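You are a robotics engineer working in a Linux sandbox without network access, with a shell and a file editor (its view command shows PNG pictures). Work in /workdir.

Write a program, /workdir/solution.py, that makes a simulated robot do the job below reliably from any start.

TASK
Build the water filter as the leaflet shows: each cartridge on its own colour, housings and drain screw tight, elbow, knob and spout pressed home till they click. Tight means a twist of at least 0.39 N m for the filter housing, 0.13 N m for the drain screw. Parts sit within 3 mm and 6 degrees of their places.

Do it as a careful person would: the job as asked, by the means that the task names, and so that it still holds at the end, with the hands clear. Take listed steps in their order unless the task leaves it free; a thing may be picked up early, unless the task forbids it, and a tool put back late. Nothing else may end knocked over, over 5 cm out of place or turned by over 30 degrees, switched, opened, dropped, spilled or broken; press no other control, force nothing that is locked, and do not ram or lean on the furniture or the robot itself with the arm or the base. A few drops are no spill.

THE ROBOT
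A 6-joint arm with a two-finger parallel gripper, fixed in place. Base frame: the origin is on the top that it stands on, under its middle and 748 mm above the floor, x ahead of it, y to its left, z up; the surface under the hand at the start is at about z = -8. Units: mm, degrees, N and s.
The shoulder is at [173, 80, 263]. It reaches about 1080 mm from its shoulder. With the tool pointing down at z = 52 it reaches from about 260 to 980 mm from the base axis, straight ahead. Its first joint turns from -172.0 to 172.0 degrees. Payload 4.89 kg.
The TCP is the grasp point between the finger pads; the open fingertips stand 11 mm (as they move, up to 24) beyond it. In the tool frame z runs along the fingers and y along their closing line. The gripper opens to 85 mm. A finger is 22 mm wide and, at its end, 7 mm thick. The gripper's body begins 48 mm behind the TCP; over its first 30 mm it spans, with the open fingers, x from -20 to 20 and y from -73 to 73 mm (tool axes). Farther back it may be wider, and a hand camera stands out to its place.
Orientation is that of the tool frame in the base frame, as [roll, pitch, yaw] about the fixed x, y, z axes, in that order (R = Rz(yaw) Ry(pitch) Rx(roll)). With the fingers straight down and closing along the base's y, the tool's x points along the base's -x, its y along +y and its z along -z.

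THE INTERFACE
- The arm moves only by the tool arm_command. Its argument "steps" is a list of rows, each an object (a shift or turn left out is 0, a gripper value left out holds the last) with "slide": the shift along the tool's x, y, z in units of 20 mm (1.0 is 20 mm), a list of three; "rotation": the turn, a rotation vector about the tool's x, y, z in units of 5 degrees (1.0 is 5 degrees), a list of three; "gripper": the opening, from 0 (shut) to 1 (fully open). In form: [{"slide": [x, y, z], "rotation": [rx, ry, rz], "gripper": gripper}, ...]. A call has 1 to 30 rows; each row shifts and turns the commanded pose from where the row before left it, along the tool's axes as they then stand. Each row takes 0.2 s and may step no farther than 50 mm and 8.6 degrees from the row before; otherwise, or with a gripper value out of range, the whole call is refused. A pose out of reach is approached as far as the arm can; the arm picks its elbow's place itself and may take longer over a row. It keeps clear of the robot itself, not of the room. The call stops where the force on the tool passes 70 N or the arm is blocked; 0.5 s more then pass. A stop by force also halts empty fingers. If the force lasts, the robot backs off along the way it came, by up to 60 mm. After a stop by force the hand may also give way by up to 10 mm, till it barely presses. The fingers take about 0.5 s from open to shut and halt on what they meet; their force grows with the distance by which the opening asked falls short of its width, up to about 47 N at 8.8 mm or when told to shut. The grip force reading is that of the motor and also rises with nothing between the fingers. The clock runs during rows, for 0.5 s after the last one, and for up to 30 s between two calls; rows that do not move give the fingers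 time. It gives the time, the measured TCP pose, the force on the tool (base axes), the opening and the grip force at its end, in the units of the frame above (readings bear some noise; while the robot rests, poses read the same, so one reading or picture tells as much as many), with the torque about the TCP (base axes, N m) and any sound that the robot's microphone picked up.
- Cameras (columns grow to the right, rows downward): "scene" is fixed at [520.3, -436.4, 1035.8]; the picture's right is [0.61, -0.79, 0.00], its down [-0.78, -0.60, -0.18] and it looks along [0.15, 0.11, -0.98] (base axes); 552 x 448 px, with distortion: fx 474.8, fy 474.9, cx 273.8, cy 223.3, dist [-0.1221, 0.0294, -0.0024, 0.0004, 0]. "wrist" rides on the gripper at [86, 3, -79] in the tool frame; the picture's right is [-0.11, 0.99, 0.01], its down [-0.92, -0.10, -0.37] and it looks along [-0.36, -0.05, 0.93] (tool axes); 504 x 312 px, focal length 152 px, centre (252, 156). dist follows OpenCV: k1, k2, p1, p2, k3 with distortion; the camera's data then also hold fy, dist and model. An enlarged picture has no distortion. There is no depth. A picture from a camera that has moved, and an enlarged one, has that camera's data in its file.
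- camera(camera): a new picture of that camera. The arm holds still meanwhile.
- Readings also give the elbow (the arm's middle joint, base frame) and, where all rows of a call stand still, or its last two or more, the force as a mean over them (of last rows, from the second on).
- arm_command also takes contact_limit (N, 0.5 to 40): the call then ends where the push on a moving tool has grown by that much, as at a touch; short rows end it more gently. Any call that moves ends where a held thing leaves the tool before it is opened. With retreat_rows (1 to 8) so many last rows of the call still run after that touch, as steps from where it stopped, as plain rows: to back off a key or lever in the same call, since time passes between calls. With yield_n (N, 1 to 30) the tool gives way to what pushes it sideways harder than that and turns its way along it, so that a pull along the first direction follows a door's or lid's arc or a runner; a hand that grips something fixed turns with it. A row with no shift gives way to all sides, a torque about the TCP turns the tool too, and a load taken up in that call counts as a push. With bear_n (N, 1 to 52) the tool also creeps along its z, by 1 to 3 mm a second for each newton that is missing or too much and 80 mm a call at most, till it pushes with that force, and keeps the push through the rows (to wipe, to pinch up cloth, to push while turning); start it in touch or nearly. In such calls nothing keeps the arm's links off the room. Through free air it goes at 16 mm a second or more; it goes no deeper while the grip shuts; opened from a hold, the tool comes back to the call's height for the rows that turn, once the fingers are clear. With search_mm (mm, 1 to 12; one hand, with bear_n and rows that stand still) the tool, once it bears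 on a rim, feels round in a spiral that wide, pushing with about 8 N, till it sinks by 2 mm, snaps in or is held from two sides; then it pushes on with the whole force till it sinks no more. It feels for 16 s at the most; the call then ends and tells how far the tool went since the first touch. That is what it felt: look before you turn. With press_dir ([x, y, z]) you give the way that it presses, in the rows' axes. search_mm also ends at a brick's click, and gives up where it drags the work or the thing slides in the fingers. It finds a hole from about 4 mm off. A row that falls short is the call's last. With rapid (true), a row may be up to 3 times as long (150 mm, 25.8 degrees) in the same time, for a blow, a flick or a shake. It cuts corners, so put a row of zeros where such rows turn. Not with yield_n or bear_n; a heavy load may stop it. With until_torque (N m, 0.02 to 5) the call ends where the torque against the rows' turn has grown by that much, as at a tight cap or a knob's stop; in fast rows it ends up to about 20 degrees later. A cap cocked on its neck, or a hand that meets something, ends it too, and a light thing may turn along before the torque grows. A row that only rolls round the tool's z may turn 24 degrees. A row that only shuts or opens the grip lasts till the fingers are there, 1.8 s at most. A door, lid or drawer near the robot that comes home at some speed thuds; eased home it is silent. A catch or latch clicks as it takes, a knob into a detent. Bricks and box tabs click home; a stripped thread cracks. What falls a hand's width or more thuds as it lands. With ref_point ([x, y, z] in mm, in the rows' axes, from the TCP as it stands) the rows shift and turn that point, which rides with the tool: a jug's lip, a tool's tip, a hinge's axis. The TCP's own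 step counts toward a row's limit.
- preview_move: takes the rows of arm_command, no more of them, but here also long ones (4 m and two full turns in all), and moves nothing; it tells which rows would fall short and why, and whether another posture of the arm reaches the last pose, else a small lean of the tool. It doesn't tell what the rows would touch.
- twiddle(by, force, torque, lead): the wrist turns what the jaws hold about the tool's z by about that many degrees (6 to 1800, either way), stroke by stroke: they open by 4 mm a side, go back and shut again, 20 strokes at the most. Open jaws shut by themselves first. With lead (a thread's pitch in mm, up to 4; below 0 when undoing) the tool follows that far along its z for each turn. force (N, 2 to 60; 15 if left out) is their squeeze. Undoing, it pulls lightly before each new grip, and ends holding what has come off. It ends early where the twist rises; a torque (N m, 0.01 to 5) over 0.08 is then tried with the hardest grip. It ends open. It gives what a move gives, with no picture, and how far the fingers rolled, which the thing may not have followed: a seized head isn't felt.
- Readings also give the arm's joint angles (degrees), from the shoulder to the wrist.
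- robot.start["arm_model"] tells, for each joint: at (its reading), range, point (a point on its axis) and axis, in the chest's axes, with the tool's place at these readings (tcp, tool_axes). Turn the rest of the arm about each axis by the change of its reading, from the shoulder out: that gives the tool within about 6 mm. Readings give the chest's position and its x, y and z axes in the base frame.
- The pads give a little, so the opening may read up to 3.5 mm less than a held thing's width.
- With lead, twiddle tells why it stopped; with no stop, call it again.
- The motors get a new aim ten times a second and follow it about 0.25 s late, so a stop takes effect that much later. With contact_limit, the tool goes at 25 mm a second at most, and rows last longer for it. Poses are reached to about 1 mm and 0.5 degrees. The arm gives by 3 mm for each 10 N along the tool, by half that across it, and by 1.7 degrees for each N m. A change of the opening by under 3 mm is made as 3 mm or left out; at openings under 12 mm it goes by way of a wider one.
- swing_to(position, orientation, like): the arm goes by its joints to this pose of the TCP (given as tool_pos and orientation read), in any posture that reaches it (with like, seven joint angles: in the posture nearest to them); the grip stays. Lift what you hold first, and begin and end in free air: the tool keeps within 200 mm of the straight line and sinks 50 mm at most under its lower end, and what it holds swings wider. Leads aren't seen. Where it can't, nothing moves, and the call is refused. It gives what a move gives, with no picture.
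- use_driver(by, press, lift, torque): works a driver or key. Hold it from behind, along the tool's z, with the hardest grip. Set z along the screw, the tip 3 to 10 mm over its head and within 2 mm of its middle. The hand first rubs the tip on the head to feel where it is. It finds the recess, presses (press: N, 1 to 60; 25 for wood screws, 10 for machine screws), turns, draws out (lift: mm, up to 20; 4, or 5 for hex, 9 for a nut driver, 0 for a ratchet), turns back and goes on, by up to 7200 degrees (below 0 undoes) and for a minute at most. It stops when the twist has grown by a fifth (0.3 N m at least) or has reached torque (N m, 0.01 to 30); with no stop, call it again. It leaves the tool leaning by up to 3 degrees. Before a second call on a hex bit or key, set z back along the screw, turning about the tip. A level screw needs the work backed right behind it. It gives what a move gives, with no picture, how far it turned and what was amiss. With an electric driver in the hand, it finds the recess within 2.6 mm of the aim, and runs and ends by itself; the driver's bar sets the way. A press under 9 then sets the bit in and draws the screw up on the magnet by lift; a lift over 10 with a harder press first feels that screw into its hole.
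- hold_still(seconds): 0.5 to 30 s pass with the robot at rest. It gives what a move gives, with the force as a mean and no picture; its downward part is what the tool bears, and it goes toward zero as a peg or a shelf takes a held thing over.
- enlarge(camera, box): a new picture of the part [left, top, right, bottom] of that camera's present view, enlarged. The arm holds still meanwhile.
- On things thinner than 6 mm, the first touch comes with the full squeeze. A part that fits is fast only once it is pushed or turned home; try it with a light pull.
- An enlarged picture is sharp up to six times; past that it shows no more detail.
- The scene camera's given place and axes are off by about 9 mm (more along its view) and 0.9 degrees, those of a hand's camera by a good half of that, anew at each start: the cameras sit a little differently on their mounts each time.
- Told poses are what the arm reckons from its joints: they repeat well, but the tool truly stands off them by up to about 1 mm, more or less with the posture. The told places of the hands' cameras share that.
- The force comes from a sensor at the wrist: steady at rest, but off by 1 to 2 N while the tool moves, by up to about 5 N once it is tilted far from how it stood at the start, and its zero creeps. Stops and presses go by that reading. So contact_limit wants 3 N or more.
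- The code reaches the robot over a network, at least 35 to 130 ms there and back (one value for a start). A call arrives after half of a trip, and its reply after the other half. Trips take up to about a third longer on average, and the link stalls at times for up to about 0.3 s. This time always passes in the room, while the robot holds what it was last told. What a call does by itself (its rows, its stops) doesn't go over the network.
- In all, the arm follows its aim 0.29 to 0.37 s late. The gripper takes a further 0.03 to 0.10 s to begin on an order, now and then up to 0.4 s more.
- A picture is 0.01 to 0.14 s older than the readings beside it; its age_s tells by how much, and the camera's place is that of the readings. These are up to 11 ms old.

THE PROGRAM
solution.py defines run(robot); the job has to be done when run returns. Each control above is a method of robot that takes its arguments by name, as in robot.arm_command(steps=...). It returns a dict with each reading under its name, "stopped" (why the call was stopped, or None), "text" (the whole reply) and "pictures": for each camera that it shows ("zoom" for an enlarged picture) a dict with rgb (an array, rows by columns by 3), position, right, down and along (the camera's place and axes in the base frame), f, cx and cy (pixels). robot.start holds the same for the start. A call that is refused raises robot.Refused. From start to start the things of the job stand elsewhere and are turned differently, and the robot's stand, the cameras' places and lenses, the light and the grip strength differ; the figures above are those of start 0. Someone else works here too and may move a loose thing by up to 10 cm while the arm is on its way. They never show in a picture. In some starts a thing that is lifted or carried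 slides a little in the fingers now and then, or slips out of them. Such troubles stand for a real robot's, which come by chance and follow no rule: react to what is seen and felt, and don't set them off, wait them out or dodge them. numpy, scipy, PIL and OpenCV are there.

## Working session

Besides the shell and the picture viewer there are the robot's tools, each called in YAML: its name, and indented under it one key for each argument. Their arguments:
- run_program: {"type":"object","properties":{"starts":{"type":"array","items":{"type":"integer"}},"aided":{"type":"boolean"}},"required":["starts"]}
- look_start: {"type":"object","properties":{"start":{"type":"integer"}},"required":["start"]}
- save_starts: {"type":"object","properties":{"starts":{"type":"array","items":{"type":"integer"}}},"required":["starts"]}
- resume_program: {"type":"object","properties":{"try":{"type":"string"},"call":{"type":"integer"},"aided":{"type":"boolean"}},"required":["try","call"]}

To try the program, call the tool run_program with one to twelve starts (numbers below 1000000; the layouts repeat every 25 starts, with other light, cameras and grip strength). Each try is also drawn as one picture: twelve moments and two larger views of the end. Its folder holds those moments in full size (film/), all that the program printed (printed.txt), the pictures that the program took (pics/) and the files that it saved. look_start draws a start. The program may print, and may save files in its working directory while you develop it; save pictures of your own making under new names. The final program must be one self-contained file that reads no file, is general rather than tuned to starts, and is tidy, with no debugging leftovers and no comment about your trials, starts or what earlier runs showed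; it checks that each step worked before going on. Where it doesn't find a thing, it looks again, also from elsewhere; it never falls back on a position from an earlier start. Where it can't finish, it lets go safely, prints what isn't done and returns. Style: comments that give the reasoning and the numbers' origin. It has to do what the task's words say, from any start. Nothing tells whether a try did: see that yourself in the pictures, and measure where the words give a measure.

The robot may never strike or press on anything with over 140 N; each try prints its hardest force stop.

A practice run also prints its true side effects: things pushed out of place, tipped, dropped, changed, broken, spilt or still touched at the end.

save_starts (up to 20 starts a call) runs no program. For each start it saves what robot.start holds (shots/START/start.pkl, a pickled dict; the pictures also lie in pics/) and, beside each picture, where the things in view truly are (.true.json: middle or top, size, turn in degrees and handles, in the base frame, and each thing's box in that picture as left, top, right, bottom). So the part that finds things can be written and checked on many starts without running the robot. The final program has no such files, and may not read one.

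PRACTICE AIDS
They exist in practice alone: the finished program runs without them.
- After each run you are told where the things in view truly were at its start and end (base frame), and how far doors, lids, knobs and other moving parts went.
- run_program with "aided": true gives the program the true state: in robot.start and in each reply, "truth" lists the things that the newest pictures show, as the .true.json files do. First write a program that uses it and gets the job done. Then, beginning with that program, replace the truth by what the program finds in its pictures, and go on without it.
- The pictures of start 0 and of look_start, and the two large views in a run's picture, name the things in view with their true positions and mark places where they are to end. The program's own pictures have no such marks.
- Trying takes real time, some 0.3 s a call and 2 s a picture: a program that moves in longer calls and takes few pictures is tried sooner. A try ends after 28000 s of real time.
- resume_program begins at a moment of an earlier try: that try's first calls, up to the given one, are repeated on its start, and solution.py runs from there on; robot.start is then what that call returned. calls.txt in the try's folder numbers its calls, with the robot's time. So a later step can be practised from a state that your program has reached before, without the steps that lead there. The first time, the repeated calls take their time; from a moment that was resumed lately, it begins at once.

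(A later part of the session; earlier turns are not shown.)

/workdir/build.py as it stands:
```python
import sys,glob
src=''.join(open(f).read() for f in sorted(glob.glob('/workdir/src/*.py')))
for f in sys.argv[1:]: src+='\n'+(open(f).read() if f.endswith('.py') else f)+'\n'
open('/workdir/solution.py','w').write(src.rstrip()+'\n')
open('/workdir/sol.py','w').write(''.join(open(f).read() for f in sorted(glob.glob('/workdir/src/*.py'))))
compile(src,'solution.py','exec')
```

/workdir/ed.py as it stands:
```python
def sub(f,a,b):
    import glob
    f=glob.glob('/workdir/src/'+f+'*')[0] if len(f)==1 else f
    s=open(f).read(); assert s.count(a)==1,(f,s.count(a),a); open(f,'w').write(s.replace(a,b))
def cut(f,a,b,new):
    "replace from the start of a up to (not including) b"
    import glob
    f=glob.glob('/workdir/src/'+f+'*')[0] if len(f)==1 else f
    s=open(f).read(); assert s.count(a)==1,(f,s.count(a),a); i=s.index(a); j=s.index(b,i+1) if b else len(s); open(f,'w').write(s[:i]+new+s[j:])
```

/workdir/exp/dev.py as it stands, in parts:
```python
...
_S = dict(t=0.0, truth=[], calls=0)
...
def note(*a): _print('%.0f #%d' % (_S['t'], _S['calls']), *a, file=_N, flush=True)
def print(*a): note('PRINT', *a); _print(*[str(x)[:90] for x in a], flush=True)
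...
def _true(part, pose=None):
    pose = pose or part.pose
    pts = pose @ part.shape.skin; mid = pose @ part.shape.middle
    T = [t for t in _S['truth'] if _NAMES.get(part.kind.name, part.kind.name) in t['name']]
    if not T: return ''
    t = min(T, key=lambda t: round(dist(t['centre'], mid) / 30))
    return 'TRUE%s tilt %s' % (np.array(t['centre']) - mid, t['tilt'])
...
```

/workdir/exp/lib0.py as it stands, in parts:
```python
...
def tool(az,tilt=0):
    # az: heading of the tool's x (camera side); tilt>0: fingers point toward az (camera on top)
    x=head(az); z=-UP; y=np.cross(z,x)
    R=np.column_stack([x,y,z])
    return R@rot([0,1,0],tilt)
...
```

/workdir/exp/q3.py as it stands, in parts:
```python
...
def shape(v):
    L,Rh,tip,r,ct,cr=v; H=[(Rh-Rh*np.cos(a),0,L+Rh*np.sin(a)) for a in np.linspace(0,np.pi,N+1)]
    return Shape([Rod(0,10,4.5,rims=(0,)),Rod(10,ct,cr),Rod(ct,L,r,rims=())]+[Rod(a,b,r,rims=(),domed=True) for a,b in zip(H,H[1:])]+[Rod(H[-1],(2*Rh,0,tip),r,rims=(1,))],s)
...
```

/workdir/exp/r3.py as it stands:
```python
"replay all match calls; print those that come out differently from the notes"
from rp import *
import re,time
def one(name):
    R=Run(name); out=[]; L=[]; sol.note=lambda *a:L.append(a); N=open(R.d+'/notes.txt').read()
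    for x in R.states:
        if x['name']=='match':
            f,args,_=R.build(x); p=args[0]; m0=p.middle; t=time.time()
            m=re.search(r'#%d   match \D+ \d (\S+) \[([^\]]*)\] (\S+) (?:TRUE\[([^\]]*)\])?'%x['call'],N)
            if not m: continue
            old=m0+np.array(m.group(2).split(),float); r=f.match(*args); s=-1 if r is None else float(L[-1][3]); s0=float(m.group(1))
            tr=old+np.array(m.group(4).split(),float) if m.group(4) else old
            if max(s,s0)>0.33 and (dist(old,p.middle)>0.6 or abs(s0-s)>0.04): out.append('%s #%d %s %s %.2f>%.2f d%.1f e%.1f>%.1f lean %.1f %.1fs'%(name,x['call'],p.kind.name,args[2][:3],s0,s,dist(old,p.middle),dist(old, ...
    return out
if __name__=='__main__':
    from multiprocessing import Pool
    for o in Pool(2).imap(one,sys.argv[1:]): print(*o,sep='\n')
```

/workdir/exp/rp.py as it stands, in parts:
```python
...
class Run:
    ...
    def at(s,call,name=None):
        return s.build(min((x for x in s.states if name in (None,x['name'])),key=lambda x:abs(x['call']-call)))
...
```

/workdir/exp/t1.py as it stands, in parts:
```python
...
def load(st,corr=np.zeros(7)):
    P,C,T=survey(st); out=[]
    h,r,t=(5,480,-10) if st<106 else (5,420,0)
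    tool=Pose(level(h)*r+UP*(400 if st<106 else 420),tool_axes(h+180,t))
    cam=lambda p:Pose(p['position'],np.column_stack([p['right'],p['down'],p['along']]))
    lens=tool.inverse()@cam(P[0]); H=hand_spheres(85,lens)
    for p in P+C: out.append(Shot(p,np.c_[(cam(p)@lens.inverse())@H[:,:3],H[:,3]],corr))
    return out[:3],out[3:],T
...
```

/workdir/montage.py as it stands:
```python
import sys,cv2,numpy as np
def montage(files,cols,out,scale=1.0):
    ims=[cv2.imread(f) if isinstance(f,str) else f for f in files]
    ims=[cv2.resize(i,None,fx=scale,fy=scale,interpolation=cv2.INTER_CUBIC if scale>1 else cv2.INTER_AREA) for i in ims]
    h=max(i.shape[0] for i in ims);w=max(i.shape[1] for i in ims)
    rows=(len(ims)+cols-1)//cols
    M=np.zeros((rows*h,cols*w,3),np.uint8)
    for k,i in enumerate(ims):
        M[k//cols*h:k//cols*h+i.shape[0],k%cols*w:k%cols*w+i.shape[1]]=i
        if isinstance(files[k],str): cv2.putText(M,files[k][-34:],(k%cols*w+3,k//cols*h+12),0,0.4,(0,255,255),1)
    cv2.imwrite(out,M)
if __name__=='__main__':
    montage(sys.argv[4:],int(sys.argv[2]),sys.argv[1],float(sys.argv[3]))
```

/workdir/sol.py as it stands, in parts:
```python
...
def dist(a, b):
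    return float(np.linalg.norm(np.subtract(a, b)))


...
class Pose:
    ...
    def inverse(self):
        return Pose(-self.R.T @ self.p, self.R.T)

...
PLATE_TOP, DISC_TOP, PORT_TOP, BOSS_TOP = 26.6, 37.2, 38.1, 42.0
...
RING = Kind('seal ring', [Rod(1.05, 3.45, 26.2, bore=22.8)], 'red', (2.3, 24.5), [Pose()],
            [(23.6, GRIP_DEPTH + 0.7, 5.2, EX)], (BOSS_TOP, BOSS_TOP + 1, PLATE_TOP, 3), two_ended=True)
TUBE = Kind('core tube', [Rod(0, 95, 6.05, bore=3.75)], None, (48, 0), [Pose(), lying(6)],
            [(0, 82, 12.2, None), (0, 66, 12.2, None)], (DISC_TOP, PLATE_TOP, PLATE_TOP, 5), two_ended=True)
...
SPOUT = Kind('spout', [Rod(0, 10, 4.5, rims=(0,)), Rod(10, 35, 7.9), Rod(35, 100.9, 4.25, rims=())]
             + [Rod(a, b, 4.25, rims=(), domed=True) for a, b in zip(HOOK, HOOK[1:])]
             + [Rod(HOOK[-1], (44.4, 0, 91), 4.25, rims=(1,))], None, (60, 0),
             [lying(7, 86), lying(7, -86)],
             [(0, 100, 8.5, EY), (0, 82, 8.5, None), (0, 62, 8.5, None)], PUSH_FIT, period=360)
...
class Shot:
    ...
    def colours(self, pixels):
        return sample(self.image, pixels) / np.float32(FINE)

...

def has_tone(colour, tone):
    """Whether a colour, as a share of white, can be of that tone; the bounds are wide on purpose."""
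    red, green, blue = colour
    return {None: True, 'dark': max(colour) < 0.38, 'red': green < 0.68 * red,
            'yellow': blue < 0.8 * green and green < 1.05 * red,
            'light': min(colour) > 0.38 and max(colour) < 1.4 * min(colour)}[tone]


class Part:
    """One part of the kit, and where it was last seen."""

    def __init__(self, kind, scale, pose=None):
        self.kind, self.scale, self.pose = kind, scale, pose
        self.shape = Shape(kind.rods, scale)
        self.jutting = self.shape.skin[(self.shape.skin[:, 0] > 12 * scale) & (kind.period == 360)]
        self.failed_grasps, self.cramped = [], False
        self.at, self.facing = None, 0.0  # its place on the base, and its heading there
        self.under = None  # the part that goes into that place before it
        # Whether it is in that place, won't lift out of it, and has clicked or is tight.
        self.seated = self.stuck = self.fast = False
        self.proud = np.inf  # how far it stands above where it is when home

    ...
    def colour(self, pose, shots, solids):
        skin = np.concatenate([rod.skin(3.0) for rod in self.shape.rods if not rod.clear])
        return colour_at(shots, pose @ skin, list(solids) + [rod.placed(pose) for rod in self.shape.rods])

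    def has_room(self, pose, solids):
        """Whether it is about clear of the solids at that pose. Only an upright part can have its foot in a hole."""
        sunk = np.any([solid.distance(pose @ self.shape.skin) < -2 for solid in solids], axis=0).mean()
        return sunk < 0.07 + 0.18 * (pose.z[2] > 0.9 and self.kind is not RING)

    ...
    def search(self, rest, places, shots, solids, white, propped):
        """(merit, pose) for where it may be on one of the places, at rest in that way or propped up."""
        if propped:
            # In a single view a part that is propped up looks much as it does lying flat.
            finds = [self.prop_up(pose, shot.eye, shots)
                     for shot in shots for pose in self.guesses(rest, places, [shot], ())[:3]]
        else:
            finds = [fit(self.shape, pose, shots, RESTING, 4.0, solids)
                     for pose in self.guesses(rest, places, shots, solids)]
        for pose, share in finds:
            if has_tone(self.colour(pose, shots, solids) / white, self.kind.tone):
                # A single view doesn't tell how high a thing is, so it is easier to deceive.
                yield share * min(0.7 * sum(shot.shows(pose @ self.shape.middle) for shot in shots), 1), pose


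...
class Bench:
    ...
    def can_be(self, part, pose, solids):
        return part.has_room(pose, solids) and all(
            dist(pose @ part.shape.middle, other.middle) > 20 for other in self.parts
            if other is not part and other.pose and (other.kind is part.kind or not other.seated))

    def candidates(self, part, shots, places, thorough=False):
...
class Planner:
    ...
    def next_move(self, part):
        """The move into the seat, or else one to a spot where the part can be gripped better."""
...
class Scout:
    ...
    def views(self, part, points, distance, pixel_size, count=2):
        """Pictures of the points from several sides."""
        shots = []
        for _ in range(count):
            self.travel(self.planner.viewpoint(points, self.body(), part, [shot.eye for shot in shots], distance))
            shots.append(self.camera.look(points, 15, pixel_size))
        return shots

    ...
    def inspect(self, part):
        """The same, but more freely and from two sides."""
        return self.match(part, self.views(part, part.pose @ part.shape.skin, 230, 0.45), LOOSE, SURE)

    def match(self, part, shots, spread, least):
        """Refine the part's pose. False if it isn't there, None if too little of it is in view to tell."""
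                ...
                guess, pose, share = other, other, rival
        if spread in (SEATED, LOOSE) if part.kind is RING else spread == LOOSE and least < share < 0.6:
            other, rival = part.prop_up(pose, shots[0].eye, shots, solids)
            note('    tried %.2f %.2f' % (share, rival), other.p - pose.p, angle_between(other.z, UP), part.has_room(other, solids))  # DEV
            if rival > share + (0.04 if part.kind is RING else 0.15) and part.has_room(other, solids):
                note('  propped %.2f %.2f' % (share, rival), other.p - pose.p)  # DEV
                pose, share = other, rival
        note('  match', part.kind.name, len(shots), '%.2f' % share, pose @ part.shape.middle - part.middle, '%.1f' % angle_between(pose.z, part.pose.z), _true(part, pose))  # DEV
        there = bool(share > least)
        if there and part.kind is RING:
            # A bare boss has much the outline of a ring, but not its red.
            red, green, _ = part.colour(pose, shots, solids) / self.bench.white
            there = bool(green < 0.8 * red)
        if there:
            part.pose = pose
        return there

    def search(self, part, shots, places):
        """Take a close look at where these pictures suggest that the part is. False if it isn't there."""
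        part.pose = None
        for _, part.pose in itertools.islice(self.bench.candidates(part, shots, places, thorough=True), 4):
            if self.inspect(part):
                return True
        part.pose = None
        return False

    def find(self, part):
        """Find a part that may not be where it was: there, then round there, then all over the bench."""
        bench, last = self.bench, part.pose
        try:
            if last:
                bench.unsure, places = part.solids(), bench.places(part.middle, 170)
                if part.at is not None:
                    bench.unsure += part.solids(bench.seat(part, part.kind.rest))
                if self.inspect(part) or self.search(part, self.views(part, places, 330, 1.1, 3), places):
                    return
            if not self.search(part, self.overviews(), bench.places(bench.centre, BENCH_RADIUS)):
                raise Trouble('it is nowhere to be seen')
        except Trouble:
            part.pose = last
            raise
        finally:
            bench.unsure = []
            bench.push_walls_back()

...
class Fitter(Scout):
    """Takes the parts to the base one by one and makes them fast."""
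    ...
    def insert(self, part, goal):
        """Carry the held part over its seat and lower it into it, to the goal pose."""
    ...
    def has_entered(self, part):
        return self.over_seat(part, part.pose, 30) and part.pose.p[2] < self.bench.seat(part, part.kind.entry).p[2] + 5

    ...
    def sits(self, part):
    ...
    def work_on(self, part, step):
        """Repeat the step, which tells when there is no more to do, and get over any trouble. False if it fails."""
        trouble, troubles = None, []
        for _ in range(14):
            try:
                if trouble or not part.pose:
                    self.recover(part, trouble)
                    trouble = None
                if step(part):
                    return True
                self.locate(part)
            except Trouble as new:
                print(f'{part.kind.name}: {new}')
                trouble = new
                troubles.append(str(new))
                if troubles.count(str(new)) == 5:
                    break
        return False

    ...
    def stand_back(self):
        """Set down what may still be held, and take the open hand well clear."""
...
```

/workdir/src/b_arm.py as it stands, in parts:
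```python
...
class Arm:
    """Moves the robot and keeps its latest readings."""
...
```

```bash
cd /workdir && python3 -c "
import pickle,numpy as np
np.set_printoptions(precision=2,suppress=True)
O=pickle.load(open('tmp/colours.pkl','rb'))
for k in sorted({o[0] for o in O}):
    C=np.array([o[1] for o in O if o[0]==k]); print(k,'r/b',np.nanpercentile(C[:,0]/C[:,2],[0,5,50,95,100]),'g/r',np.nanpercentile(C[:,1]/C[:,0],[0,5,50,95,100]),'b/g',np.nanpercentile(C[:,2]/C[:,1],[0,5,50,95,100]),np.isnan(C[:,0]).sum())
"
```

```text
black cartridge r/b [0.83 0.86 0.94 1.09 1.12] g/r [0.95 0.96 1.01 1.06 1.1 ] b/g [0.93 0.95 1.04 1.11 1.14] 0
black cartridge survey r/b [0.85 0.88 0.97 1.08 1.12] g/r [0.91 0.94 1.01 1.07 1.09] b/g [0.91 0.96 1.03 1.08 1.09] 0
core tube r/b [0.93 0.94 1.1  1.19 1.24] g/r [0.89 0.91 0.96 1.03 1.05] b/g [0.88 0.9  0.96 1.04 1.05] 0
core tube survey r/b [0.99 1.02 1.07 1.12 1.13] g/r [0.92 0.92 0.96 1.   1.02] b/g [0.93 0.94 0.98 0.99 1.  ] 0
drain screw r/b [ 1.93  2.42  3.24  5.95 10.44] g/r [0.59 0.67 0.79 0.9  0.97] b/g [0.15 0.23 0.39 0.53 0.57] 0
drain screw survey r/b [2.29 2.33 3.07 5.47 6.34] g/r [0.7  0.71 0.76 0.86 0.91] b/g [0.22 0.25 0.42 0.53 0.53] 0
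elbow r/b [0.77 0.88 1.   1.09 1.15] g/r [0.92 0.97 1.   1.05 1.1 ] b/g [0.9  0.95 0.99 1.09 1.24] 0
elbow survey r/b [0.94 0.95 1.   1.09 1.09] g/r [0.94 0.95 1.   1.03 1.03] b/g [0.96 0.97 1.   1.03 1.04] 0
housing r/b [0.82 0.87 1.03 1.1  1.26] g/r [0.87 0.94 0.99 1.07 1.12] b/g [0.92 0.94 0.98 1.08 1.09] 0
housing survey r/b [0.95 0.95 0.99 1.11 1.16] g/r [0.89 0.94 1.01 1.04 1.04] b/g [0.94 0.94 1.01 1.03 1.03] 0
knob r/b [0.86 0.91 1.01 1.2  1.41] g/r [0.85 0.91 1.   1.06 1.1 ] b/g [0.8  0.87 1.   1.05 1.07] 0
knob survey r/b [0.95 0.96 1.01 1.13 1.13] g/r [0.98 0.98 1.   1.05 1.05] b/g [0.9  0.91 1.   1.03 1.04] 0
orange cartridge r/b [3.16 3.25 4.59 6.22 6.67] g/r [0.55 0.57 0.63 0.68 0.71] b/g [0.23 0.25 0.36 0.47 0.48] 0
orange cartridge survey r/b [2.9  3.09 3.92 5.31 5.4 ] g/r [0.57 0.58 0.63 0.68 0.69] b/g [0.29 0.3  0.39 0.5  0.52] 0
seal ring r/b [1.42 1.87 2.94 4.02 4.82] g/r [0.25 0.3  0.39 0.53 0.74] b/g [0.62 0.68 0.91 1.05 1.19] 0
seal ring survey r/b [2.01 2.12 2.54 3.25 3.32] g/r [0.4  0.4  0.46 0.5  0.5 ] b/g [0.7  0.74 0.87 1.03 1.11] 0
spout r/b [1.04 1.07 1.18 1.43 1.43] g/r [0.87 0.87 0.94 1.   1.02] b/g [0.79 0.8  0.88 0.94 0.95] 0
spout survey r/b [1.15 1.15 1.25 1.29 1.31] g/r [0.87 0.87 0.88 0.93 0.94] b/g [0.87 0.88 0.91 0.95 0.96] 0
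white cartridge r/b [0.93 0.97 1.04 1.13 1.19] g/r [0.93 0.94 1.   1.04 1.05] b/g [0.89 0.91 0.96 1.01 1.03] 0
white cartridge survey r/b [1.   1.02 1.06 1.16 1.22] g/r [0.9  0.94 0.99 1.02 1.02] b/g [0.91 0.91 0.96 0.97 0.98] 0
```

```bash
cd /workdir && export OMP_NUM_THREADS=1 OPENBLAS_NUM_THREADS=1 && cat > tmp/p2.py <<'EOF'
import sys; sys.path.insert(0,'/workdir')
from ed import *
cut('e','def has_tone(colour, tone):','class Part:','''def suits(colour, kind):
    """Whether a part of that kind can have that colour, as a share of white; the bounds are wide on purpose."""
    red, green, blue = colour
    # The spout mirrors what is round it. The tubes are grey, where wood has 1.6 times as much red as blue.
    return {None: kind is SPOUT or red < 1.38 * blue, 'dark': max(colour) < 0.38, 'red': green < 0.68 * red,
            'yellow': blue < 0.68 * green and 0.5 * red < green < 1.05 * red,
            'light': min(colour) > 0.28 and max(colour) < 1.4 * min(colour)}[kind.tone]


''')
sub('e','if has_tone(self.colour(pose, shots, solids) / white, self.kind.tone):','if suits(self.colour(pose, shots, solids) / white, self.kind):')
sub('e','''        self.failed_grasps, self.cramped = [], False
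''','''        self.failed_grasps, self.cramped = [], False
        self.doubted = None  # a spot where something else may have been taken for it
''')
sub('f','''        return part.has_room(pose, solids) and all(
            dist(pose @ part.shape.middle, other.middle) > 20 for other in self.parts
            if other is not part and other.pose and (other.kind is part.kind or not other.seated))
''','''        taken = [other.middle for other in self.parts
                 if other is not part and other.pose and (other.kind is part.kind or not other.seated)]
        return part.has_room(pose, solids) and all(
            dist(pose @ part.shape.middle, spot) > 20 for spot in taken + [part.doubted] if spot is not None)
''')
cut('h','''        there = bool(share > least)
''','''        if there:
            part.pose = pose''','''        # A bare boss has much the outline of a ring, and a wooden edge that of a tube, but not their colours.
        red, green, _ = colour = part.colour(pose, shots, solids) / self.bench.white
        there = bool(share > least and {RING: green < 0.8 * red, TUBE: suits(colour, TUBE)}.get(part.kind, True))
''')
sub('h','thorough=True), 4):','thorough=True), 6):')
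sub('h','''                if self.inspect(part) or self.search(part, self.views(part, places, 330, 1.1, 3), places):
''','''                if part.doubted is None and self.inspect(part):
                    return
                if self.search(part, self.views(part, places, 330, 1.1, 3), places):
''')
sub('h','''            bench.unsure = []
''','''            bench.unsure, part.doubted = [], None
''')
sub('i','''                if troubles.count(str(new)) == 5:
''','''                if troubles.count(str(new)) == 3 and part.pose and not self.has_entered(part):
                    part.doubted = part.middle
                if troubles.count(str(new)) == 5:
''')
EOF
python3 tmp/p2.py; python3 build.py exp/dev.py; cat > exp/drop.py <<'EOF'
# dev only: fault injection to exercise the recovery code
_D = dict(armed=False, rng=None)
_cmd = Arm.command
def _command(s, rows, **o):
    if _D['armed'] and not o and len(rows) > 6:
        _D['armed'] = False; k = int(_D['rng'].integers(0, len(rows) - 2))
        note('DROP at row', k, 'of', len(rows))
        rows = [dict(r) for r in rows[:k + 3]]; rows[k]['gripper'] = min((s.opening + 12) / 85, 1)
        _cmd(s, rows); _cmd(s, [{}, {'gripper': 0}, {}]); s.stopped = 'the held thing left the tool'
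        return
    _cmd(s, rows, **o)
Arm.command = _command
_ins = Fitter.insert
def _insert(s, part, goal):
    if _D['rng'] is None: _D['rng'] = np.random.default_rng(int(abs(s.bench.base.p[0]) * 1000))
    if not hasattr(part, 'dropped'):
        part.dropped = _D['armed'] = _D['rng'].random() < (0.45 if part.kind.entry != PORT_TOP else 0.9)
    try: _ins(s, part, goal)
    finally: _D['armed'] = False
Fitter.insert = _insert
_inst = Fitter.install
def _install(s, part):
    if part.under and getattr(part.under, 'failed', False): part.under = None
    return True if part.seated and part.kind is not RING else _inst(s, part)
Fitter.install = _install
_work = Fitter.work_on
def _work_on(s, part, step):
    t = _S['t']; ok = _work(s, part, step)
    if step.__name__ != 'move_clear': note('RESULT', part.kind.name, 'dropped' if getattr(part, 'dropped', 0) else 'plain', 'OK' if ok else 'FAILED', '%.0fs' % (_S['t'] - t), _true(part) if part.pose else '')
    part.failed = not ok
    if not ok and s.bench.held: s.stand_back()
    return True
Fitter.work_on = _work_on
EOF
time python3 exp/t2.py 2>&1 | cut -c1-220
```

```text
200 64s walls 2 rack 0.40|tub 42 42 42|spo 50|rin 80 79 73|res 79|car 89|sed 80|hou 59 55 49|kno 59|scr 61|elb 54 doubt []
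201 48s walls 2 rack 0.48|tub 53 50 50|spo 53|rin 81 80 79|res 91|car 91|sed 73|hou 56 52 51|kno 66|scr 68|elb 51 doubt []
202 53s walls 2 rack 0.49|tub 49 47 46|spo 57|rin 86 84 79|res 86|car 87|sed 86|hou 66 61 58|kno 46|scr 80|elb 49 doubt []
203 42s walls 2 rack 0.45|tub 58 53 46|spo 47|rin 91 86 86|res 71|car 90|sed 80|hou 50 50 49|kno 54|scr 69|elb 50 doubt []
204 114s walls 2 rack 0.44|tub 51 44 34|spo 50|rin 78 77 75|res 82|car 90|sed 77|hou 50 50 44|kno 63|scr 68|elb 35 doubt ['housing', 'elbow']
205 42s walls 2 rack 0.46|tub 54 48 47|spo 48|rin 80 78 78|res 92|car 84|sed 82|hou 61 57 52|kno 58|scr 78|elb 50 doubt []
206 50s walls 2 rack 0.47|tub 46 45 44|spo 56|rin 89 87 86|res 88|car 84|sed 73|hou 60 58 56|kno 63|scr 60|elb 52 doubt []
207 42s walls 2 rack 0.53|tub 62 60 58|spo 62|rin 88 87 84|res 89|car 90|sed 85|hou 60 60 33|kno 68|scr 78|elb 54 doubt ['housing']
208 40s walls 2 rack 0.45|tub 51 48 40|spo 43|rin 81 81 75|res 89|car 88|sed 73|hou 58 56 52|kno 65|scr 71|elb 49 doubt ['spout']
209 42s walls 2 rack 0.46|tub 54 48 46|spo 55|rin 81 79 77|res 94|car 90|sed 76|hou 54 49 49|kno 69|scr 57|elb 53 doubt []
210 69s walls 2 rack 0.50|tub 58 52 50|spo 59|rin 81 80 78|res 90|car 90|sed 87|hou 55 52 44|kno 58|scr 59|elb 41 doubt ['housing', 'elbow']
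211 42s walls 2 rack 0.46|tub 53 46 44|spo 45|rin 88 84 83|res 93|car 88|sed 64|hou 57 57 57|kno 64|scr 76|elb 50 doubt []
214 80s walls 2 rack 0.46|tub 59 50 39|spo 58|rin 81 79 71|res 93|car 87|sed 74|hou 50 48 46|kno 48|scr 66|elb 39 doubt ['elbow']
215 45s walls 2 rack 0.48|tub 58 55 48|spo 52|rin 84 83 82|res 87|car 83|sed 61|hou 56 54 38|kno 59|scr 66|elb 55 doubt ['housing']
217 41s walls 2 rack 0.52|tub 59 58 49|spo 54|rin 74 73 66|res 92|car 92|sed 83|hou 54 52 48|kno 57|scr 61|elb 45 doubt []
222 59s walls 2 rack 0.55|tub 59 56 46|spo 50|rin 84 83 83|res 91|car 86|sed 81|hou 59 53 51|kno 43|scr 63|elb 54 doubt ['knob']
real	7m47.747s
user	14m32.421s
sys	0m1.331s
```

```bash
cd /workdir && export OMP_NUM_THREADS=1 OPENBLAS_NUM_THREADS=1 && time python3 exp/r3.py $(cd runs; ls -d 030*) 2>&1 | cut -c1-200
```

```text
030_start222 #130 seal ring (0.8, 0.8, 6) 0.50>0.94 d14.5 e13.5>1.1 lean 26.8 0.3s
030_start222 #136 seal ring (9, 9, 5) 0.81>0.90 d16.2 e15.6>0.7 lean 26.3 0.9s
030_start222 #138 seal ring (0.8, 0.8, 6) 0.48>0.76 d14.4 e16.0>1.9 lean 23.5 0.3s
030_start223 #144 seal ring (0.8, 0.8, 6) 0.42>0.42 d4.7 e88.3>89.0 lean 0.0 0.3s
030_start223 #150 seal ring (9, 9, 5) 0.66>0.66 d3.4 e90.1>88.9 lean 0.0 0.9s
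030_start223 #163 seal ring (9, 9, 5) 0.61>0.15 d15.6 e64.9>72.1 lean 4.1 0.8s
030_start223 #233 seal ring (0.8, 0.8, 6) 0.61>0.93 d8.4 e7.4>1.5 lean 14.9 0.3s
030_start223 #243 seal ring (0.8, 0.8, 6) 0.68>0.86 d2.1 e1.1>2.1 lean 11.9 0.3s
030_start224 #83 seal ring (0.8, 0.8, 6) 0.83>0.90 d0.4 e1.0>0.6 lean 2.6 0.3s
030_start224 #121 seal ring (0.8, 0.8, 6) 0.63>0.84 d9.8 e8.8>1.0 lean 15.2 0.3s
030_start224 #231 core tube (9, 9, 5) 0.65>0.28 d13.2 e364.3>352.3 lean 90.0 0.1s


real	0m56.342s
user	1m36.802s
sys	0m0.514s
```

```bash
cd /workdir && export OMP_NUM_THREADS=1 OPENBLAS_NUM_THREADS=1 && cat > tmp/a.py <<'EOF'
import sys; sys.path+=['exp']
from rp import *
R=Run('030_start222'); f,args,x=R.at(136,'match'); p=args[0]; print(f.match(*args), f.sits(p), p.pose.z*100, p.pose.p)
m=f.planner.next_move(p); print(m.cost,m.grasp.tool.p,m.grasp.tool.z*100,m.grasp.hold.z*100,m.grasp.hold.p,m.goal.p, (m.goal@m.grasp.hold.inverse()).z*100)
EOF
python3 tmp/a.py; python3 build.py exp/dev.py exp/drop.py; cp -r src tmp/src_031
```

```text
    tried 0.54 0.90 [-2.  -4.2 14.7] 26.31830042135933 True
  propped 0.54 0.90 [-2.  -4.2 14.7]
  match seal ring 2 0.90 [-2.4 -5.7 13. ] 26.3 
  sits [ 1.6 -6.1 -6. ] lean 26.3 yaw 0.0
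True False [-15.8 -41.4  89.6] [ 679.4 -132.4   40.2]
11.275731813519485 [ 700.4 -124.8   73.7] [   0.    0. -100.] [-29.4 -33.2 -89.6] [  3.  -22.2  33.5] [ 681.4 -127.7   46. ] [ 22.  -38.5 -89.6]
```

run_program:
  starts: [229,230,232,233,249,235,238,242]
  aided: true

```text
start 229: the program ran to its end; ended at 8254 s after 54035 calls; force stops 0; side effects: wf housing1 on the floor; wf plug was dropped, not set down; wf spout was dropped, not set down; wf housing1 was dropped, not set down; wf housing2 was dropped, not set down; picture: runs/031_start229/film.png
truly, at the start (base frame, mm): filter base middle [629.0, -283.0, 17.0], turned -48.0 degrees; seal ring middle [471.0, -328.0, 9.0], turned 165.0 degrees; core tube middle [749.0, -581.0, 52.0], turned 1.0 degrees; sediment cartridge middle [660.0, -155.0, 40.0], turned -103.0 degrees; seal ring middle [541.0, -396.0, 9.0], turned 143.0 degrees; core tube middle [802.0, -530.0, 52.0], turned 75.0 degrees; carbon cartridge middle [500.0, -493.0, 40.0], turned -16.0 degrees; seal ring middle [611.0, -454.0, 9.0], turned -54.0 degrees; core tube middle [854.0, -480.0, 52.0], turned 13.0 degrees; resin cartridge middle [780.0, -236.0, 40.0], turned 168.0 degrees; filter housing middle [271.0, -147.0, 22.0], turned -32.0 degrees; filter housing middle [338.0, -397.0, 22.0], turned 145.0 degrees; filter housing middle [513.0, 39.0, 22.0], turned -10.0 degrees; inlet elbow middle [924.0, -504.0, 1.0], turned -79.0 degrees; drain screw middle [704.0, -443.0, 6.0], turned 127.0 degrees; flow knob middle [650.0, -659.0, 8.0], turned -139.0 degrees
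truly, at the end (base frame, mm): filter base middle [630.0, -282.0, 17.0], turned -48.0 degrees; seal ring middle [592.0, -199.0, 26.0], turned 178.0 degrees; core tube middle [749.0, -581.0, 52.0], turned 1.0 degrees; sediment cartridge middle [592.0, -198.0, 84.0], turned -103.0 degrees; seal ring middle [709.0, -330.0, 26.0], turned 158.0 degrees; core tube middle [709.0, -330.0, 79.0], turned 74.0 degrees; carbon cartridge middle [500.0, -493.0, 40.0], turned -16.0 degrees; seal ring middle [650.0, -265.0, 26.0], turned -174.0 degrees; resin cartridge middle [709.0, -331.0, 84.0], turned 155.0 degrees; filter housing middle [271.0, -147.0, 22.0], turned -32.0 degrees; filter housing middle [242.0, -820.0, -717.0], turned 149.0 degrees; filter housing middle [591.0, -198.0, 103.0], turned 0.0 degrees; inlet elbow middle [960.0, -457.0, 1.0], turned -70.0 degrees; drain screw middle [565.0, -280.0, 50.0], turned -105.0 degrees; flow knob middle [624.0, -347.0, 42.0], turned 33.0 degrees; filter spout middle [651.0, -418.0, 99.0], turned -49.0 degrees
seal ring: it has slipped out of the jaws
seal ring: it has slipped out of the jaws
seal ring: the jaws missed it
seal ring: the jaws missed it
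seal ring: the jaws missed it
seal ring: it is nowhere to be seen
seal ring: the jaws missed it
core tube: no way to grip it
core tube: no way to grip it
core tube: no way to grip it
core tube: no place to look from
core tube: no way to grip it
core tube: no way to grip it
black cartridge: no way to grip it
black cartridge: no way to grip it
black cartridge: no way to grip it
black cartridge: it is nowhere to be seen
black cartridge: no way to grip it
black cartridge: no way to grip it
housing: it is not where it was
housing: it is not where it was
housing: it is not where it was
housing: the jaws missed it
housing: it is not where it was
housing: it is not where it was
housing: it has slipped out of the jaws
housing: it is not where it was
housing: it is not where it was
housing: it is not where it was
housing: it is not where it was
housing: it has slipped out of the jaws
drain screw: it has slipped out of the jaws
elbow: no free way there
elbow: no free way there
elbow: no free way there
elbow: it is nowhere to be seen
elbow: the jaws missed it
elbow: no way to grip it
elbow: no way to grip it
elbow: no way to grip it
elbow: it is nowhere to be seen
elbow: no way to grip it
elbow: no way to grip it
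knob: it has slipped out of the jaws
spout: it has slipped out of the jaws
The water filter is built.

start 230: the program ran to its end; ended at 3162 s after 3737 calls; force stops 0; side effects: none; picture: runs/031_start230/film.png
truly, at the start (base frame, mm): filter base middle [661.0, -167.0, 21.0], turned -38.0 degrees; seal ring middle [524.0, -261.0, 13.0], turned 133.0 degrees; core tube middle [825.0, -447.0, 53.0], turned 62.0 degrees; sediment cartridge middle [473.0, -319.0, 42.0], turned -72.0 degrees; seal ring middle [604.0, -314.0, 13.0], turned -30.0 degrees; core tube middle [869.0, -394.0, 53.0], turned -6.0 degrees; carbon cartridge middle [439.0, -90.0, 42.0], turned 26.0 degrees; seal ring middle [678.0, -363.0, 13.0], turned 123.0 degrees; core tube middle [912.0, -342.0, 53.0], turned 39.0 degrees; resin cartridge middle [651.0, -22.0, 42.0], turned -99.0 degrees; filter housing middle [495.0, -13.0, 25.0], turned -128.0 degrees; filter housing middle [430.0, 122.0, 25.0], turned 105.0 degrees; filter housing middle [348.0, -251.0, 25.0], turned -132.0 degrees; inlet elbow middle [844.0, -229.0, 5.0], turned 99.0 degrees; drain screw middle [796.0, -131.0, 10.0], turned -18.0 degrees; flow knob middle [983.0, -367.0, 12.0], turned -151.0 degrees
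truly, at the end (base frame, mm): filter base middle [660.0, -166.0, 21.0], turned -38.0 degrees; seal ring middle [611.0, -95.0, 29.0], turned 18.0 degrees; core tube middle [741.0, -197.0, 79.0], turned -98.0 degrees; sediment cartridge middle [610.0, -95.0, 83.0], turned -83.0 degrees; seal ring middle [741.0, -198.0, 29.0], turned 0.0 degrees; carbon cartridge middle [676.0, -147.0, 83.0], turned 33.0 degrees; seal ring middle [676.0, -147.0, 29.0], turned 126.0 degrees; resin cartridge middle [742.0, -197.0, 83.0], turned -124.0 degrees; filter housing middle [676.0, -146.0, 100.0], turned -40.0 degrees; filter housing middle [774.0, -136.0, 25.0], turned 52.0 degrees; filter housing middle [611.0, -95.0, 100.0], turned 105.0 degrees; inlet elbow middle [542.0, -129.0, 47.0], turned -39.0 degrees; drain screw middle [601.0, -133.0, 39.0], turned 30.0 degrees; flow knob middle [1222.0, -120.0, 11.0], turned -128.0 degrees; filter spout middle [704.0, -289.0, 98.0], turned -38.0 degrees
seal ring: it has slipped out of the jaws
seal ring: it has slipped out of the jaws
seal ring: the jaws missed it
core tube: it has slipped out of the jaws
core tube: it has slipped out of the jaws
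core tube: it is nowhere to be seen
core tube: it has shifted
core tube: it is nowhere to be seen
housing: it has slipped out of the jaws
housing: the jaws missed it
housing: no way to grip it
housing: no way to grip it
housing: no way to grip it
housing: the jaws missed it
housing: the jaws missed it
housing: no way to grip it
housing: no way to grip it
housing: it has slipped out of the jaws
drain screw: no way to grip it
drain screw: it has slipped out of the jaws
elbow: the jaws missed it
elbow: it has slipped out of the jaws
knob: it has slipped out of the jaws
knob: it is nowhere to be seen
knob: no place to look from
knob: it is nowhere to be seen
knob: it is nowhere to be seen
knob: it is nowhere to be seen
knob: no free way there
knob: it is nowhere to be seen
spout: it has slipped out of the jaws
The water filter is built.

start 232: the program ran to its end; ended at 2325 s after 2350 calls; force stops 0; side effects: none; picture: runs/031_start232/film.png
truly, at the start (base frame, mm): filter base middle [674.0, -119.0, 18.0], turned 130.0 degrees; seal ring middle [537.0, -217.0, 8.0], turned -76.0 degrees; core tube middle [801.0, -383.0, 53.0], turned 104.0 degrees; sediment cartridge middle [385.0, 22.0, 41.0], turned 37.0 degrees; seal ring middle [581.0, -295.0, 8.0], turned 133.0 degrees; core tube middle [849.0, -329.0, 53.0], turned -102.0 degrees; carbon cartridge middle [533.0, 87.0, 41.0], turned 120.0 degrees; seal ring middle [635.0, -366.0, 8.0], turned -67.0 degrees; core tube middle [897.0, -274.0, 53.0], turned -146.0 degrees; resin cartridge middle [369.0, -177.0, 41.0], turned -94.0 degrees; filter housing middle [266.0, -62.0, 22.0], turned -131.0 degrees; filter housing middle [464.0, -36.0, 23.0], turned -81.0 degrees; filter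 housing middle [538.0, 207.0, 23.0], turned 54.0 degrees; inlet elbow middle [980.0, -323.0, 2.0], turned -108.0 degrees; drain screw middle [915.0, -368.0, 7.0], turned -141.0 degrees; flow knob middle [729.0, -433.0, 8.0], turned 9.0 degrees
truly, at the end (base frame, mm): filter base middle [674.0, -120.0, 18.0], turned 130.0 degrees; sediment cartridge middle [711.0, -204.0, 84.0], turned -164.0 degrees; seal ring middle [673.0, -234.0, 21.0], turned 140.0 degrees; carbon cartridge middle [654.0, -137.0, 84.0], turned 94.0 degrees; seal ring middle [654.0, -137.0, 27.0], turned -36.0 degrees; resin cartridge middle [597.0, -70.0, 84.0], turned 120.0 degrees; filter housing middle [597.0, -71.0, 103.0], turned -127.0 degrees; filter housing middle [654.0, -137.0, 103.0], turned 150.0 degrees; filter housing middle [711.0, -204.0, 103.0], turned -105.0 degrees; inlet elbow middle [790.0, -184.0, 46.0], turned 130.0 degrees; drain screw middle [738.0, -123.0, 48.0], turned -73.0 degrees; flow knob middle [388.0, 250.0, 7.0], turned 95.0 degrees; filter spout middle [655.0, 16.0, 100.0], turned 130.0 degrees
seal ring: it has slipped out of the jaws
seal ring: it is nowhere to be seen
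seal ring: it is nowhere to be seen
seal ring: it is nowhere to be seen
seal ring: it is nowhere to be seen
seal ring: it is nowhere to be seen
seal ring: it has slipped out of the jaws
core tube: it has slipped out of the jaws
white cartridge: it has slipped out of the jaws
orange cartridge: it has slipped out of the jaws
orange cartridge: it is not where it was
housing: it has slipped out of the jaws
housing: it has slipped out of the jaws
drain screw: it has slipped out of the jaws
elbow: it has slipped out of the jaws
knob: it has slipped out of the jaws
knob: it is nowhere to be seen
knob: it is not where it was
knob: something is in the way
knob: something is in the way
knob: no free way there
knob: no free way there
knob: no free way there
knob: no way to grip it
knob: something is in the way
knob: it is nowhere to be seen
knob: no free way there
knob: no free way there
The water filter is built.

start 233: the program ran to its end; ended at 1712 s after 1726 calls; force stops 0; side effects: none; picture: runs/031_start233/film.png
truly, at the start (base frame, mm): filter base middle [613.0, -139.0, 21.0], turned 158.0 degrees; seal ring middle [429.0, -210.0, 13.0], turned -30.0 degrees; core tube middle [847.0, -412.0, 52.0], turned -43.0 degrees; sediment cartridge middle [623.0, -6.0, 41.0], turned 23.0 degrees; seal ring middle [513.0, -259.0, 13.0], turned -43.0 degrees; core tube middle [890.0, -363.0, 52.0], turned 99.0 degrees; carbon cartridge middle [287.0, -305.0, 41.0], turned -134.0 degrees; seal ring middle [582.0, -310.0, 13.0], turned 144.0 degrees; core tube middle [933.0, -314.0, 52.0], turned 122.0 degrees; resin cartridge middle [442.0, -309.0, 41.0], turned 150.0 degrees; filter housing middle [414.0, -36.0, 25.0], turned -110.0 degrees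; filter housing middle [342.0, 16.0, 25.0], turned 43.0 degrees; filter housing middle [518.0, 48.0, 25.0], turned -83.0 degrees; inlet elbow middle [688.0, -36.0, 6.0], turned 71.0 degrees; drain screw middle [778.0, -89.0, 11.0], turned -173.0 degrees; flow knob middle [627.0, -498.0, 12.0], turned 3.0 degrees
truly, at the end (base frame, mm): filter base middle [614.0, -139.0, 21.0], turned 158.0 degrees; seal ring middle [605.0, -161.0, 29.0], turned -29.0 degrees; core tube middle [679.0, -191.0, 76.0], turned -42.0 degrees; sediment cartridge middle [678.0, -191.0, 81.0], turned -96.0 degrees; seal ring middle [679.0, -191.0, 29.0], turned -42.0 degrees; core tube middle [531.0, -133.0, 76.0], turned 98.0 degrees; carbon cartridge middle [605.0, -162.0, 81.0], turned -85.0 degrees; seal ring middle [530.0, -132.0, 38.0], turned 162.0 degrees; core tube middle [605.0, -162.0, 76.0], turned 125.0 degrees; resin cartridge middle [531.0, -132.0, 81.0], turned 174.0 degrees; filter housing middle [172.0, -111.0, 25.0], turned 4.0 degrees; filter housing middle [530.0, -130.0, 102.0], turned -133.0 degrees; filter housing middle [679.0, -191.0, 98.0], turned -131.0 degrees; inlet elbow middle [733.0, -141.0, 46.0], turned 160.0 degrees; drain screw middle [666.0, -115.0, 48.0], turned -161.0 degrees; flow knob middle [577.0, -138.0, 38.0], turned -55.0 degrees
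seal ring: it has slipped out of the jaws
white cartridge: it has slipped out of the jaws
housing: it is not where it was
housing: it has slipped out of the jaws
housing: it is not where it was
housing: it has slipped out of the jaws
drain screw: it has slipped out of the jaws
elbow: it has slipped out of the jaws
knob: it has slipped out of the jaws
knob: no way to grip it
knob: no way to grip it
knob: no way to grip it
knob: it is nowhere to be seen
knob: no way to grip it
knob: no way to grip it
spout: it has shifted
spout: it has slipped out of the jaws
The water filter is built.

start 249: the program ran to its end; ended at 1893 s after 1432 calls; force stops 0; side effects: wf media1 was dropped, not set down; wf housing1 was dropped, not set down; wf plug was dropped, not set down; wf media0 was dropped, not set down; wf spout was dropped, not set down; picture: runs/031_start249/film.png
truly, at the start (base frame, mm): filter base middle [672.0, -302.0, 22.0], turned -54.0 degrees; seal ring middle [490.0, -330.0, 14.0], turned 128.0 degrees; core tube middle [797.0, -616.0, 57.0], turned -144.0 degrees; sediment cartridge middle [671.0, -89.0, 45.0], turned -123.0 degrees; seal ring middle [557.0, -391.0, 14.0], turned -36.0 degrees; core tube middle [844.0, -561.0, 57.0], turned 154.0 degrees; carbon cartridge middle [604.0, 5.0, 45.0], turned -33.0 degrees; seal ring middle [619.0, -458.0, 14.0], turned 141.0 degrees; core tube middle [890.0, -506.0, 57.0], turned -92.0 degrees; resin cartridge middle [422.0, 39.0, 45.0], turned -104.0 degrees; filter housing middle [308.0, -299.0, 27.0], turned -171.0 degrees; filter housing middle [414.0, -158.0, 27.0], turned -30.0 degrees; filter housing middle [568.0, -137.0, 27.0], turned 24.0 degrees; inlet elbow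 middle [556.0, -505.0, 6.0], turned -54.0 degrees; drain screw middle [524.0, -448.0, 11.0], turned 41.0 degrees; flow knob middle [672.0, -598.0, 13.0], turned 61.0 degrees
truly, at the end (base frame, mm): filter base middle [674.0, -303.0, 22.0], turned -53.0 degrees; seal ring middle [695.0, -287.0, 31.0], turned -162.0 degrees; sediment cartridge middle [708.0, -192.0, 19.0], turned 35.0 degrees; seal ring middle [748.0, -357.0, 31.0], turned -29.0 degrees; carbon cartridge middle [696.0, -287.0, 88.0], turned 91.0 degrees; seal ring middle [643.0, -216.0, 31.0], turned 161.0 degrees; core tube middle [642.0, -217.0, 84.0], turned -76.0 degrees; resin cartridge middle [748.0, -357.0, 88.0], turned -137.0 degrees; filter housing middle [695.0, -287.0, 107.0], turned 151.0 degrees; filter housing middle [748.0, -357.0, 107.0], turned 52.0 degrees; filter housing middle [643.0, -217.0, 107.0], turned 151.0 degrees; inlet elbow middle [563.0, -233.0, 50.0], turned -53.0 degrees; drain screw middle [611.0, -296.0, 54.0], turned 121.0 degrees; flow knob middle [663.0, -365.0, 46.0], turned 120.0 degrees; filter spout middle [414.0, -430.0, 5.0], turned -61.0 degrees
seal ring: it has slipped out of the jaws
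seal ring: it has slipped out of the jaws
core tube: it has slipped out of the jaws
black cartridge: it has slipped out of the jaws
white cartridge: it has slipped out of the jaws
white cartridge: no way to grip it
white cartridge: no way to grip it
white cartridge: no way to grip it
white cartridge: it is nowhere to be seen
white cartridge: no way to grip it
white cartridge: no way to grip it
housing: it has slipped out of the jaws
drain screw: it has slipped out of the jaws
drain screw: it doesn't come up
elbow: it has slipped out of the jaws
knob: it has slipped out of the jaws
spout: it has slipped out of the jaws
spout: it is not where it was
spout: it is not where it was
spout: it is not where it was
spout: it is nowhere to be seen
spout: it is not where it was
spout: it is not where it was
The water filter is built.

start 235: the program ran to its end; ended at 1861 s after 2452 calls; force stops 0; side effects: none; picture: runs/031_start235/film.png
truly, at the start (base frame, mm): filter base middle [666.0, -172.0, 20.0], turned -24.0 degrees; seal ring middle [408.0, -155.0, 14.0], turned 176.0 degrees; core tube middle [815.0, -377.0, 52.0], turned -175.0 degrees; sediment cartridge middle [556.0, -12.0, 41.0], turned -63.0 degrees; seal ring middle [487.0, -210.0, 14.0], turned -48.0 degrees; core tube middle [867.0, -338.0, 52.0], turned -166.0 degrees; carbon cartridge middle [471.0, -10.0, 41.0], turned 62.0 degrees; seal ring middle [570.0, -263.0, 14.0], turned 124.0 degrees; core tube middle [918.0, -298.0, 52.0], turned -179.0 degrees; resin cartridge middle [301.0, -272.0, 41.0], turned -158.0 degrees; filter housing middle [328.0, -27.0, 25.0], turned -115.0 degrees; filter housing middle [402.0, 134.0, 25.0], turned 136.0 degrees; filter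 housing middle [560.0, 181.0, 24.0], turned 137.0 degrees; inlet elbow middle [800.0, -519.0, 5.0], turned 139.0 degrees; drain screw middle [944.0, -345.0, 10.0], turned 141.0 degrees; flow knob middle [877.0, -442.0, 12.0], turned -164.0 degrees
truly, at the end (base frame, mm): filter base middle [665.0, -172.0, 20.0], turned -24.0 degrees; seal ring middle [603.0, -117.0, 28.0], turned 175.0 degrees; sediment cartridge middle [603.0, -117.0, 80.0], turned -73.0 degrees; carbon cartridge middle [675.0, -150.0, 80.0], turned -18.0 degrees; seal ring middle [748.0, -182.0, 39.0], turned 124.0 degrees; resin cartridge middle [748.0, -183.0, 80.0], turned -115.0 degrees; filter housing middle [612.0, 98.0, 25.0], turned -107.0 degrees; filter housing middle [675.0, -150.0, 96.0], turned 152.0 degrees; filter housing middle [747.0, -184.0, 101.0], turned -73.0 degrees; inlet elbow middle [550.0, -223.0, 6.0], turned -22.0 degrees; drain screw middle [612.0, -194.0, 47.0], turned -140.0 degrees; flow knob middle [684.0, -227.0, 42.0], turned -22.0 degrees; filter spout middle [970.0, -295.0, 16.0], turned -40.0 degrees; seal rest middle [482.0, -225.0, 5.0], turned -36.0 degrees
seal ring: it has slipped out of the jaws
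seal ring: it has shifted
core tube: it has slipped out of the jaws
core tube: it has slipped out of the jaws
black cartridge: it has slipped out of the jaws
housing: it has slipped out of the jaws
housing: it has slipped out of the jaws
housing: the jaws missed it
housing: it has slipped out of the jaws
elbow: it has slipped out of the jaws
elbow: the jaws missed it
elbow: no way to grip it
elbow: no way to grip it
elbow: no way to grip it
elbow: it is nowhere to be seen
elbow: no way to grip it
elbow: no way to grip it
knob: it has slipped out of the jaws
spout: it has slipped out of the jaws
spout: no way to grip it
spout: no way to grip it
spout: no way to grip it
spout: it is nowhere to be seen
spout: no way to grip it
spout: no way to grip it
The water filter is built.

start 238: the program ran to its end; ended at 2124 s after 1618 calls; force stops 0; side effects: none; picture: runs/031_start238/film.png
truly, at the start (base frame, mm): filter base middle [685.0, -89.0, 15.0], turned -28.0 degrees; seal ring middle [527.0, -161.0, 6.0], turned 139.0 degrees; core tube middle [820.0, -383.0, 49.0], turned 150.0 degrees; sediment cartridge middle [487.0, -260.0, 37.0], turned -90.0 degrees; seal ring middle [595.0, -228.0, 6.0], turned 162.0 degrees; core tube middle [857.0, -323.0, 49.0], turned 112.0 degrees; carbon cartridge middle [622.0, 99.0, 37.0], turned -71.0 degrees; seal ring middle [661.0, -291.0, 6.0], turned 131.0 degrees; core tube middle [893.0, -262.0, 49.0], turned -39.0 degrees; resin cartridge middle [692.0, 41.0, 37.0], turned -151.0 degrees; filter housing middle [430.0, 132.0, 20.0], turned 119.0 degrees; filter housing middle [494.0, 28.0, 20.0], turned -164.0 degrees; filter housing middle [431.0, -63.0, 20.0], turned -33.0 degrees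; inlet elbow middle [873.0, -395.0, -1.0], turned 16.0 degrees; drain screw middle [608.0, -324.0, 4.0], turned -45.0 degrees; flow knob middle [693.0, -402.0, 6.0], turned -113.0 degrees
truly, at the end (base frame, mm): filter base middle [685.0, -89.0, 15.0], turned -28.0 degrees; seal ring middle [698.0, -65.0, 24.0], turned 167.0 degrees; sediment cartridge middle [622.0, -25.0, 80.0], turned -40.0 degrees; seal ring middle [773.0, -107.0, 24.0], turned -172.0 degrees; carbon cartridge middle [697.0, -67.0, 80.0], turned -86.0 degrees; seal ring middle [621.0, -26.0, 24.0], turned 115.0 degrees; core tube middle [697.0, -66.0, 75.0], turned 3.0 degrees; resin cartridge middle [774.0, -106.0, 80.0], turned 72.0 degrees; filter housing middle [775.0, 3.0, 20.0], turned 62.0 degrees; filter housing middle [773.0, -106.0, 96.0], turned -119.0 degrees; filter housing middle [622.0, -26.0, 96.0], turned -21.0 degrees; inlet elbow middle [558.0, -72.0, 43.0], turned -30.0 degrees; drain screw middle [626.0, -109.0, 44.0], turned 53.0 degrees; flow knob middle [702.0, -149.0, 39.0], turned 62.0 degrees; filter spout middle [765.0, -265.0, -1.0], turned 81.0 degrees
seal ring: it has slipped out of the jaws
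seal ring: it has slipped out of the jaws
seal ring: it has slipped out of the jaws
seal ring: it has slipped out of the jaws
core tube: it has slipped out of the jaws
orange cartridge: it has slipped out of the jaws
housing: it has slipped out of the jaws
housing: it has slipped out of the jaws
housing: no way to grip it
housing: no way to grip it
housing: no way to grip it
housing: it is not where it was
housing: the jaws missed it
housing: the jaws missed it
housing: the jaws missed it
housing: no way to grip it
housing: no way to grip it
drain screw: it has slipped out of the jaws
elbow: it has slipped out of the jaws
elbow: it doesn't come up
knob: it has slipped out of the jaws
spout: it has slipped out of the jaws
spout: it is nowhere to be seen
spout: no way to grip it
spout: it is nowhere to be seen
spout: no way to grip it
spout: no way to grip it
spout: no way to grip it
spout: no way to grip it
The water filter is built.

start 242: the program ran to its end; ended at 2040 s after 2083 calls; force stops 0; side effects: none; picture: runs/031_start242/film.png
truly, at the start (base frame, mm): filter base middle [597.0, -259.0, 16.0], turned 134.0 degrees; seal ring middle [468.0, -312.0, 9.0], turned -49.0 degrees; core tube middle [626.0, -621.0, 47.0], turned 146.0 degrees; sediment cartridge middle [535.0, -45.0, 37.0], turned 117.0 degrees; seal ring middle [490.0, -397.0, 9.0], turned 115.0 degrees; core tube middle [680.0, -586.0, 47.0], turned 54.0 degrees; carbon cartridge middle [611.0, -85.0, 37.0], turned -8.0 degrees; seal ring middle [524.0, -480.0, 9.0], turned -68.0 degrees; core tube middle [735.0, -551.0, 47.0], turned -13.0 degrees; resin cartridge middle [418.0, -77.0, 37.0], turned 48.0 degrees; filter housing middle [386.0, -191.0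, 51.0], turned 122.0 degrees; filter housing middle [264.0, -342.0, 20.0], turned 87.0 degrees; filter housing middle [466.0, 67.0, 20.0], turned -67.0 degrees; inlet elbow middle [795.0, -270.0, 1.0], turned 88.0 degrees; drain screw middle [761.0, -636.0, 6.0], turned -76.0 degrees; flow knob middle [789.0, -597.0, 8.0], turned 122.0 degrees
truly, at the end (base frame, mm): filter base middle [606.0, -261.0, 16.0], turned 135.0 degrees; seal ring middle [533.0, -222.0, 24.0], turned -16.0 degrees; core tube middle [575.0, -459.0, 0.0], turned 23.0 degrees; sediment cartridge middle [645.0, -334.0, 76.0], turned -45.0 degrees; seal ring middle [644.0, -333.0, 24.0], turned 119.0 degrees; core tube middle [533.0, -222.0, 71.0], turned 55.0 degrees; carbon cartridge middle [589.0, -278.0, 76.0], turned -30.0 degrees; seal ring middle [589.0, -278.0, 24.0], turned -24.0 degrees; core tube middle [589.0, -278.0, 71.0], turned -166.0 degrees; resin cartridge middle [533.0, -222.0, 76.0], turned 35.0 degrees; filter housing middle [645.0, -334.0, 91.0], turned 134.0 degrees; filter housing middle [589.0, -278.0, 91.0], turned 46.0 degrees; filter housing middle [533.0, -222.0, 91.0], turned 136.0 degrees; inlet elbow middle [706.0, -311.0, 42.0], turned 57.0 degrees; drain screw middle [664.0, -259.0, 44.0], turned -106.0 degrees; flow knob middle [608.0, -203.0, 38.0], turned 92.0 degrees
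seal ring: it has slipped out of the jaws
seal ring: it has slipped out of the jaws
core tube: it has slipped out of the jaws
core tube: it is not where it was
core tube: it has slipped out of the jaws
white cartridge: it has slipped out of the jaws
white cartridge: it is not where it was
white cartridge: it is not where it was
white cartridge: it is not where it was
white cartridge: it has shifted
housing: it doesn't come up
housing: it has slipped out of the jaws
elbow: it has slipped out of the jaws
elbow: it is not where it was
knob: it has slipped out of the jaws
spout: it has slipped out of the jaws
spout: held like this, it leaves the hand no room
The water filter is built.
```

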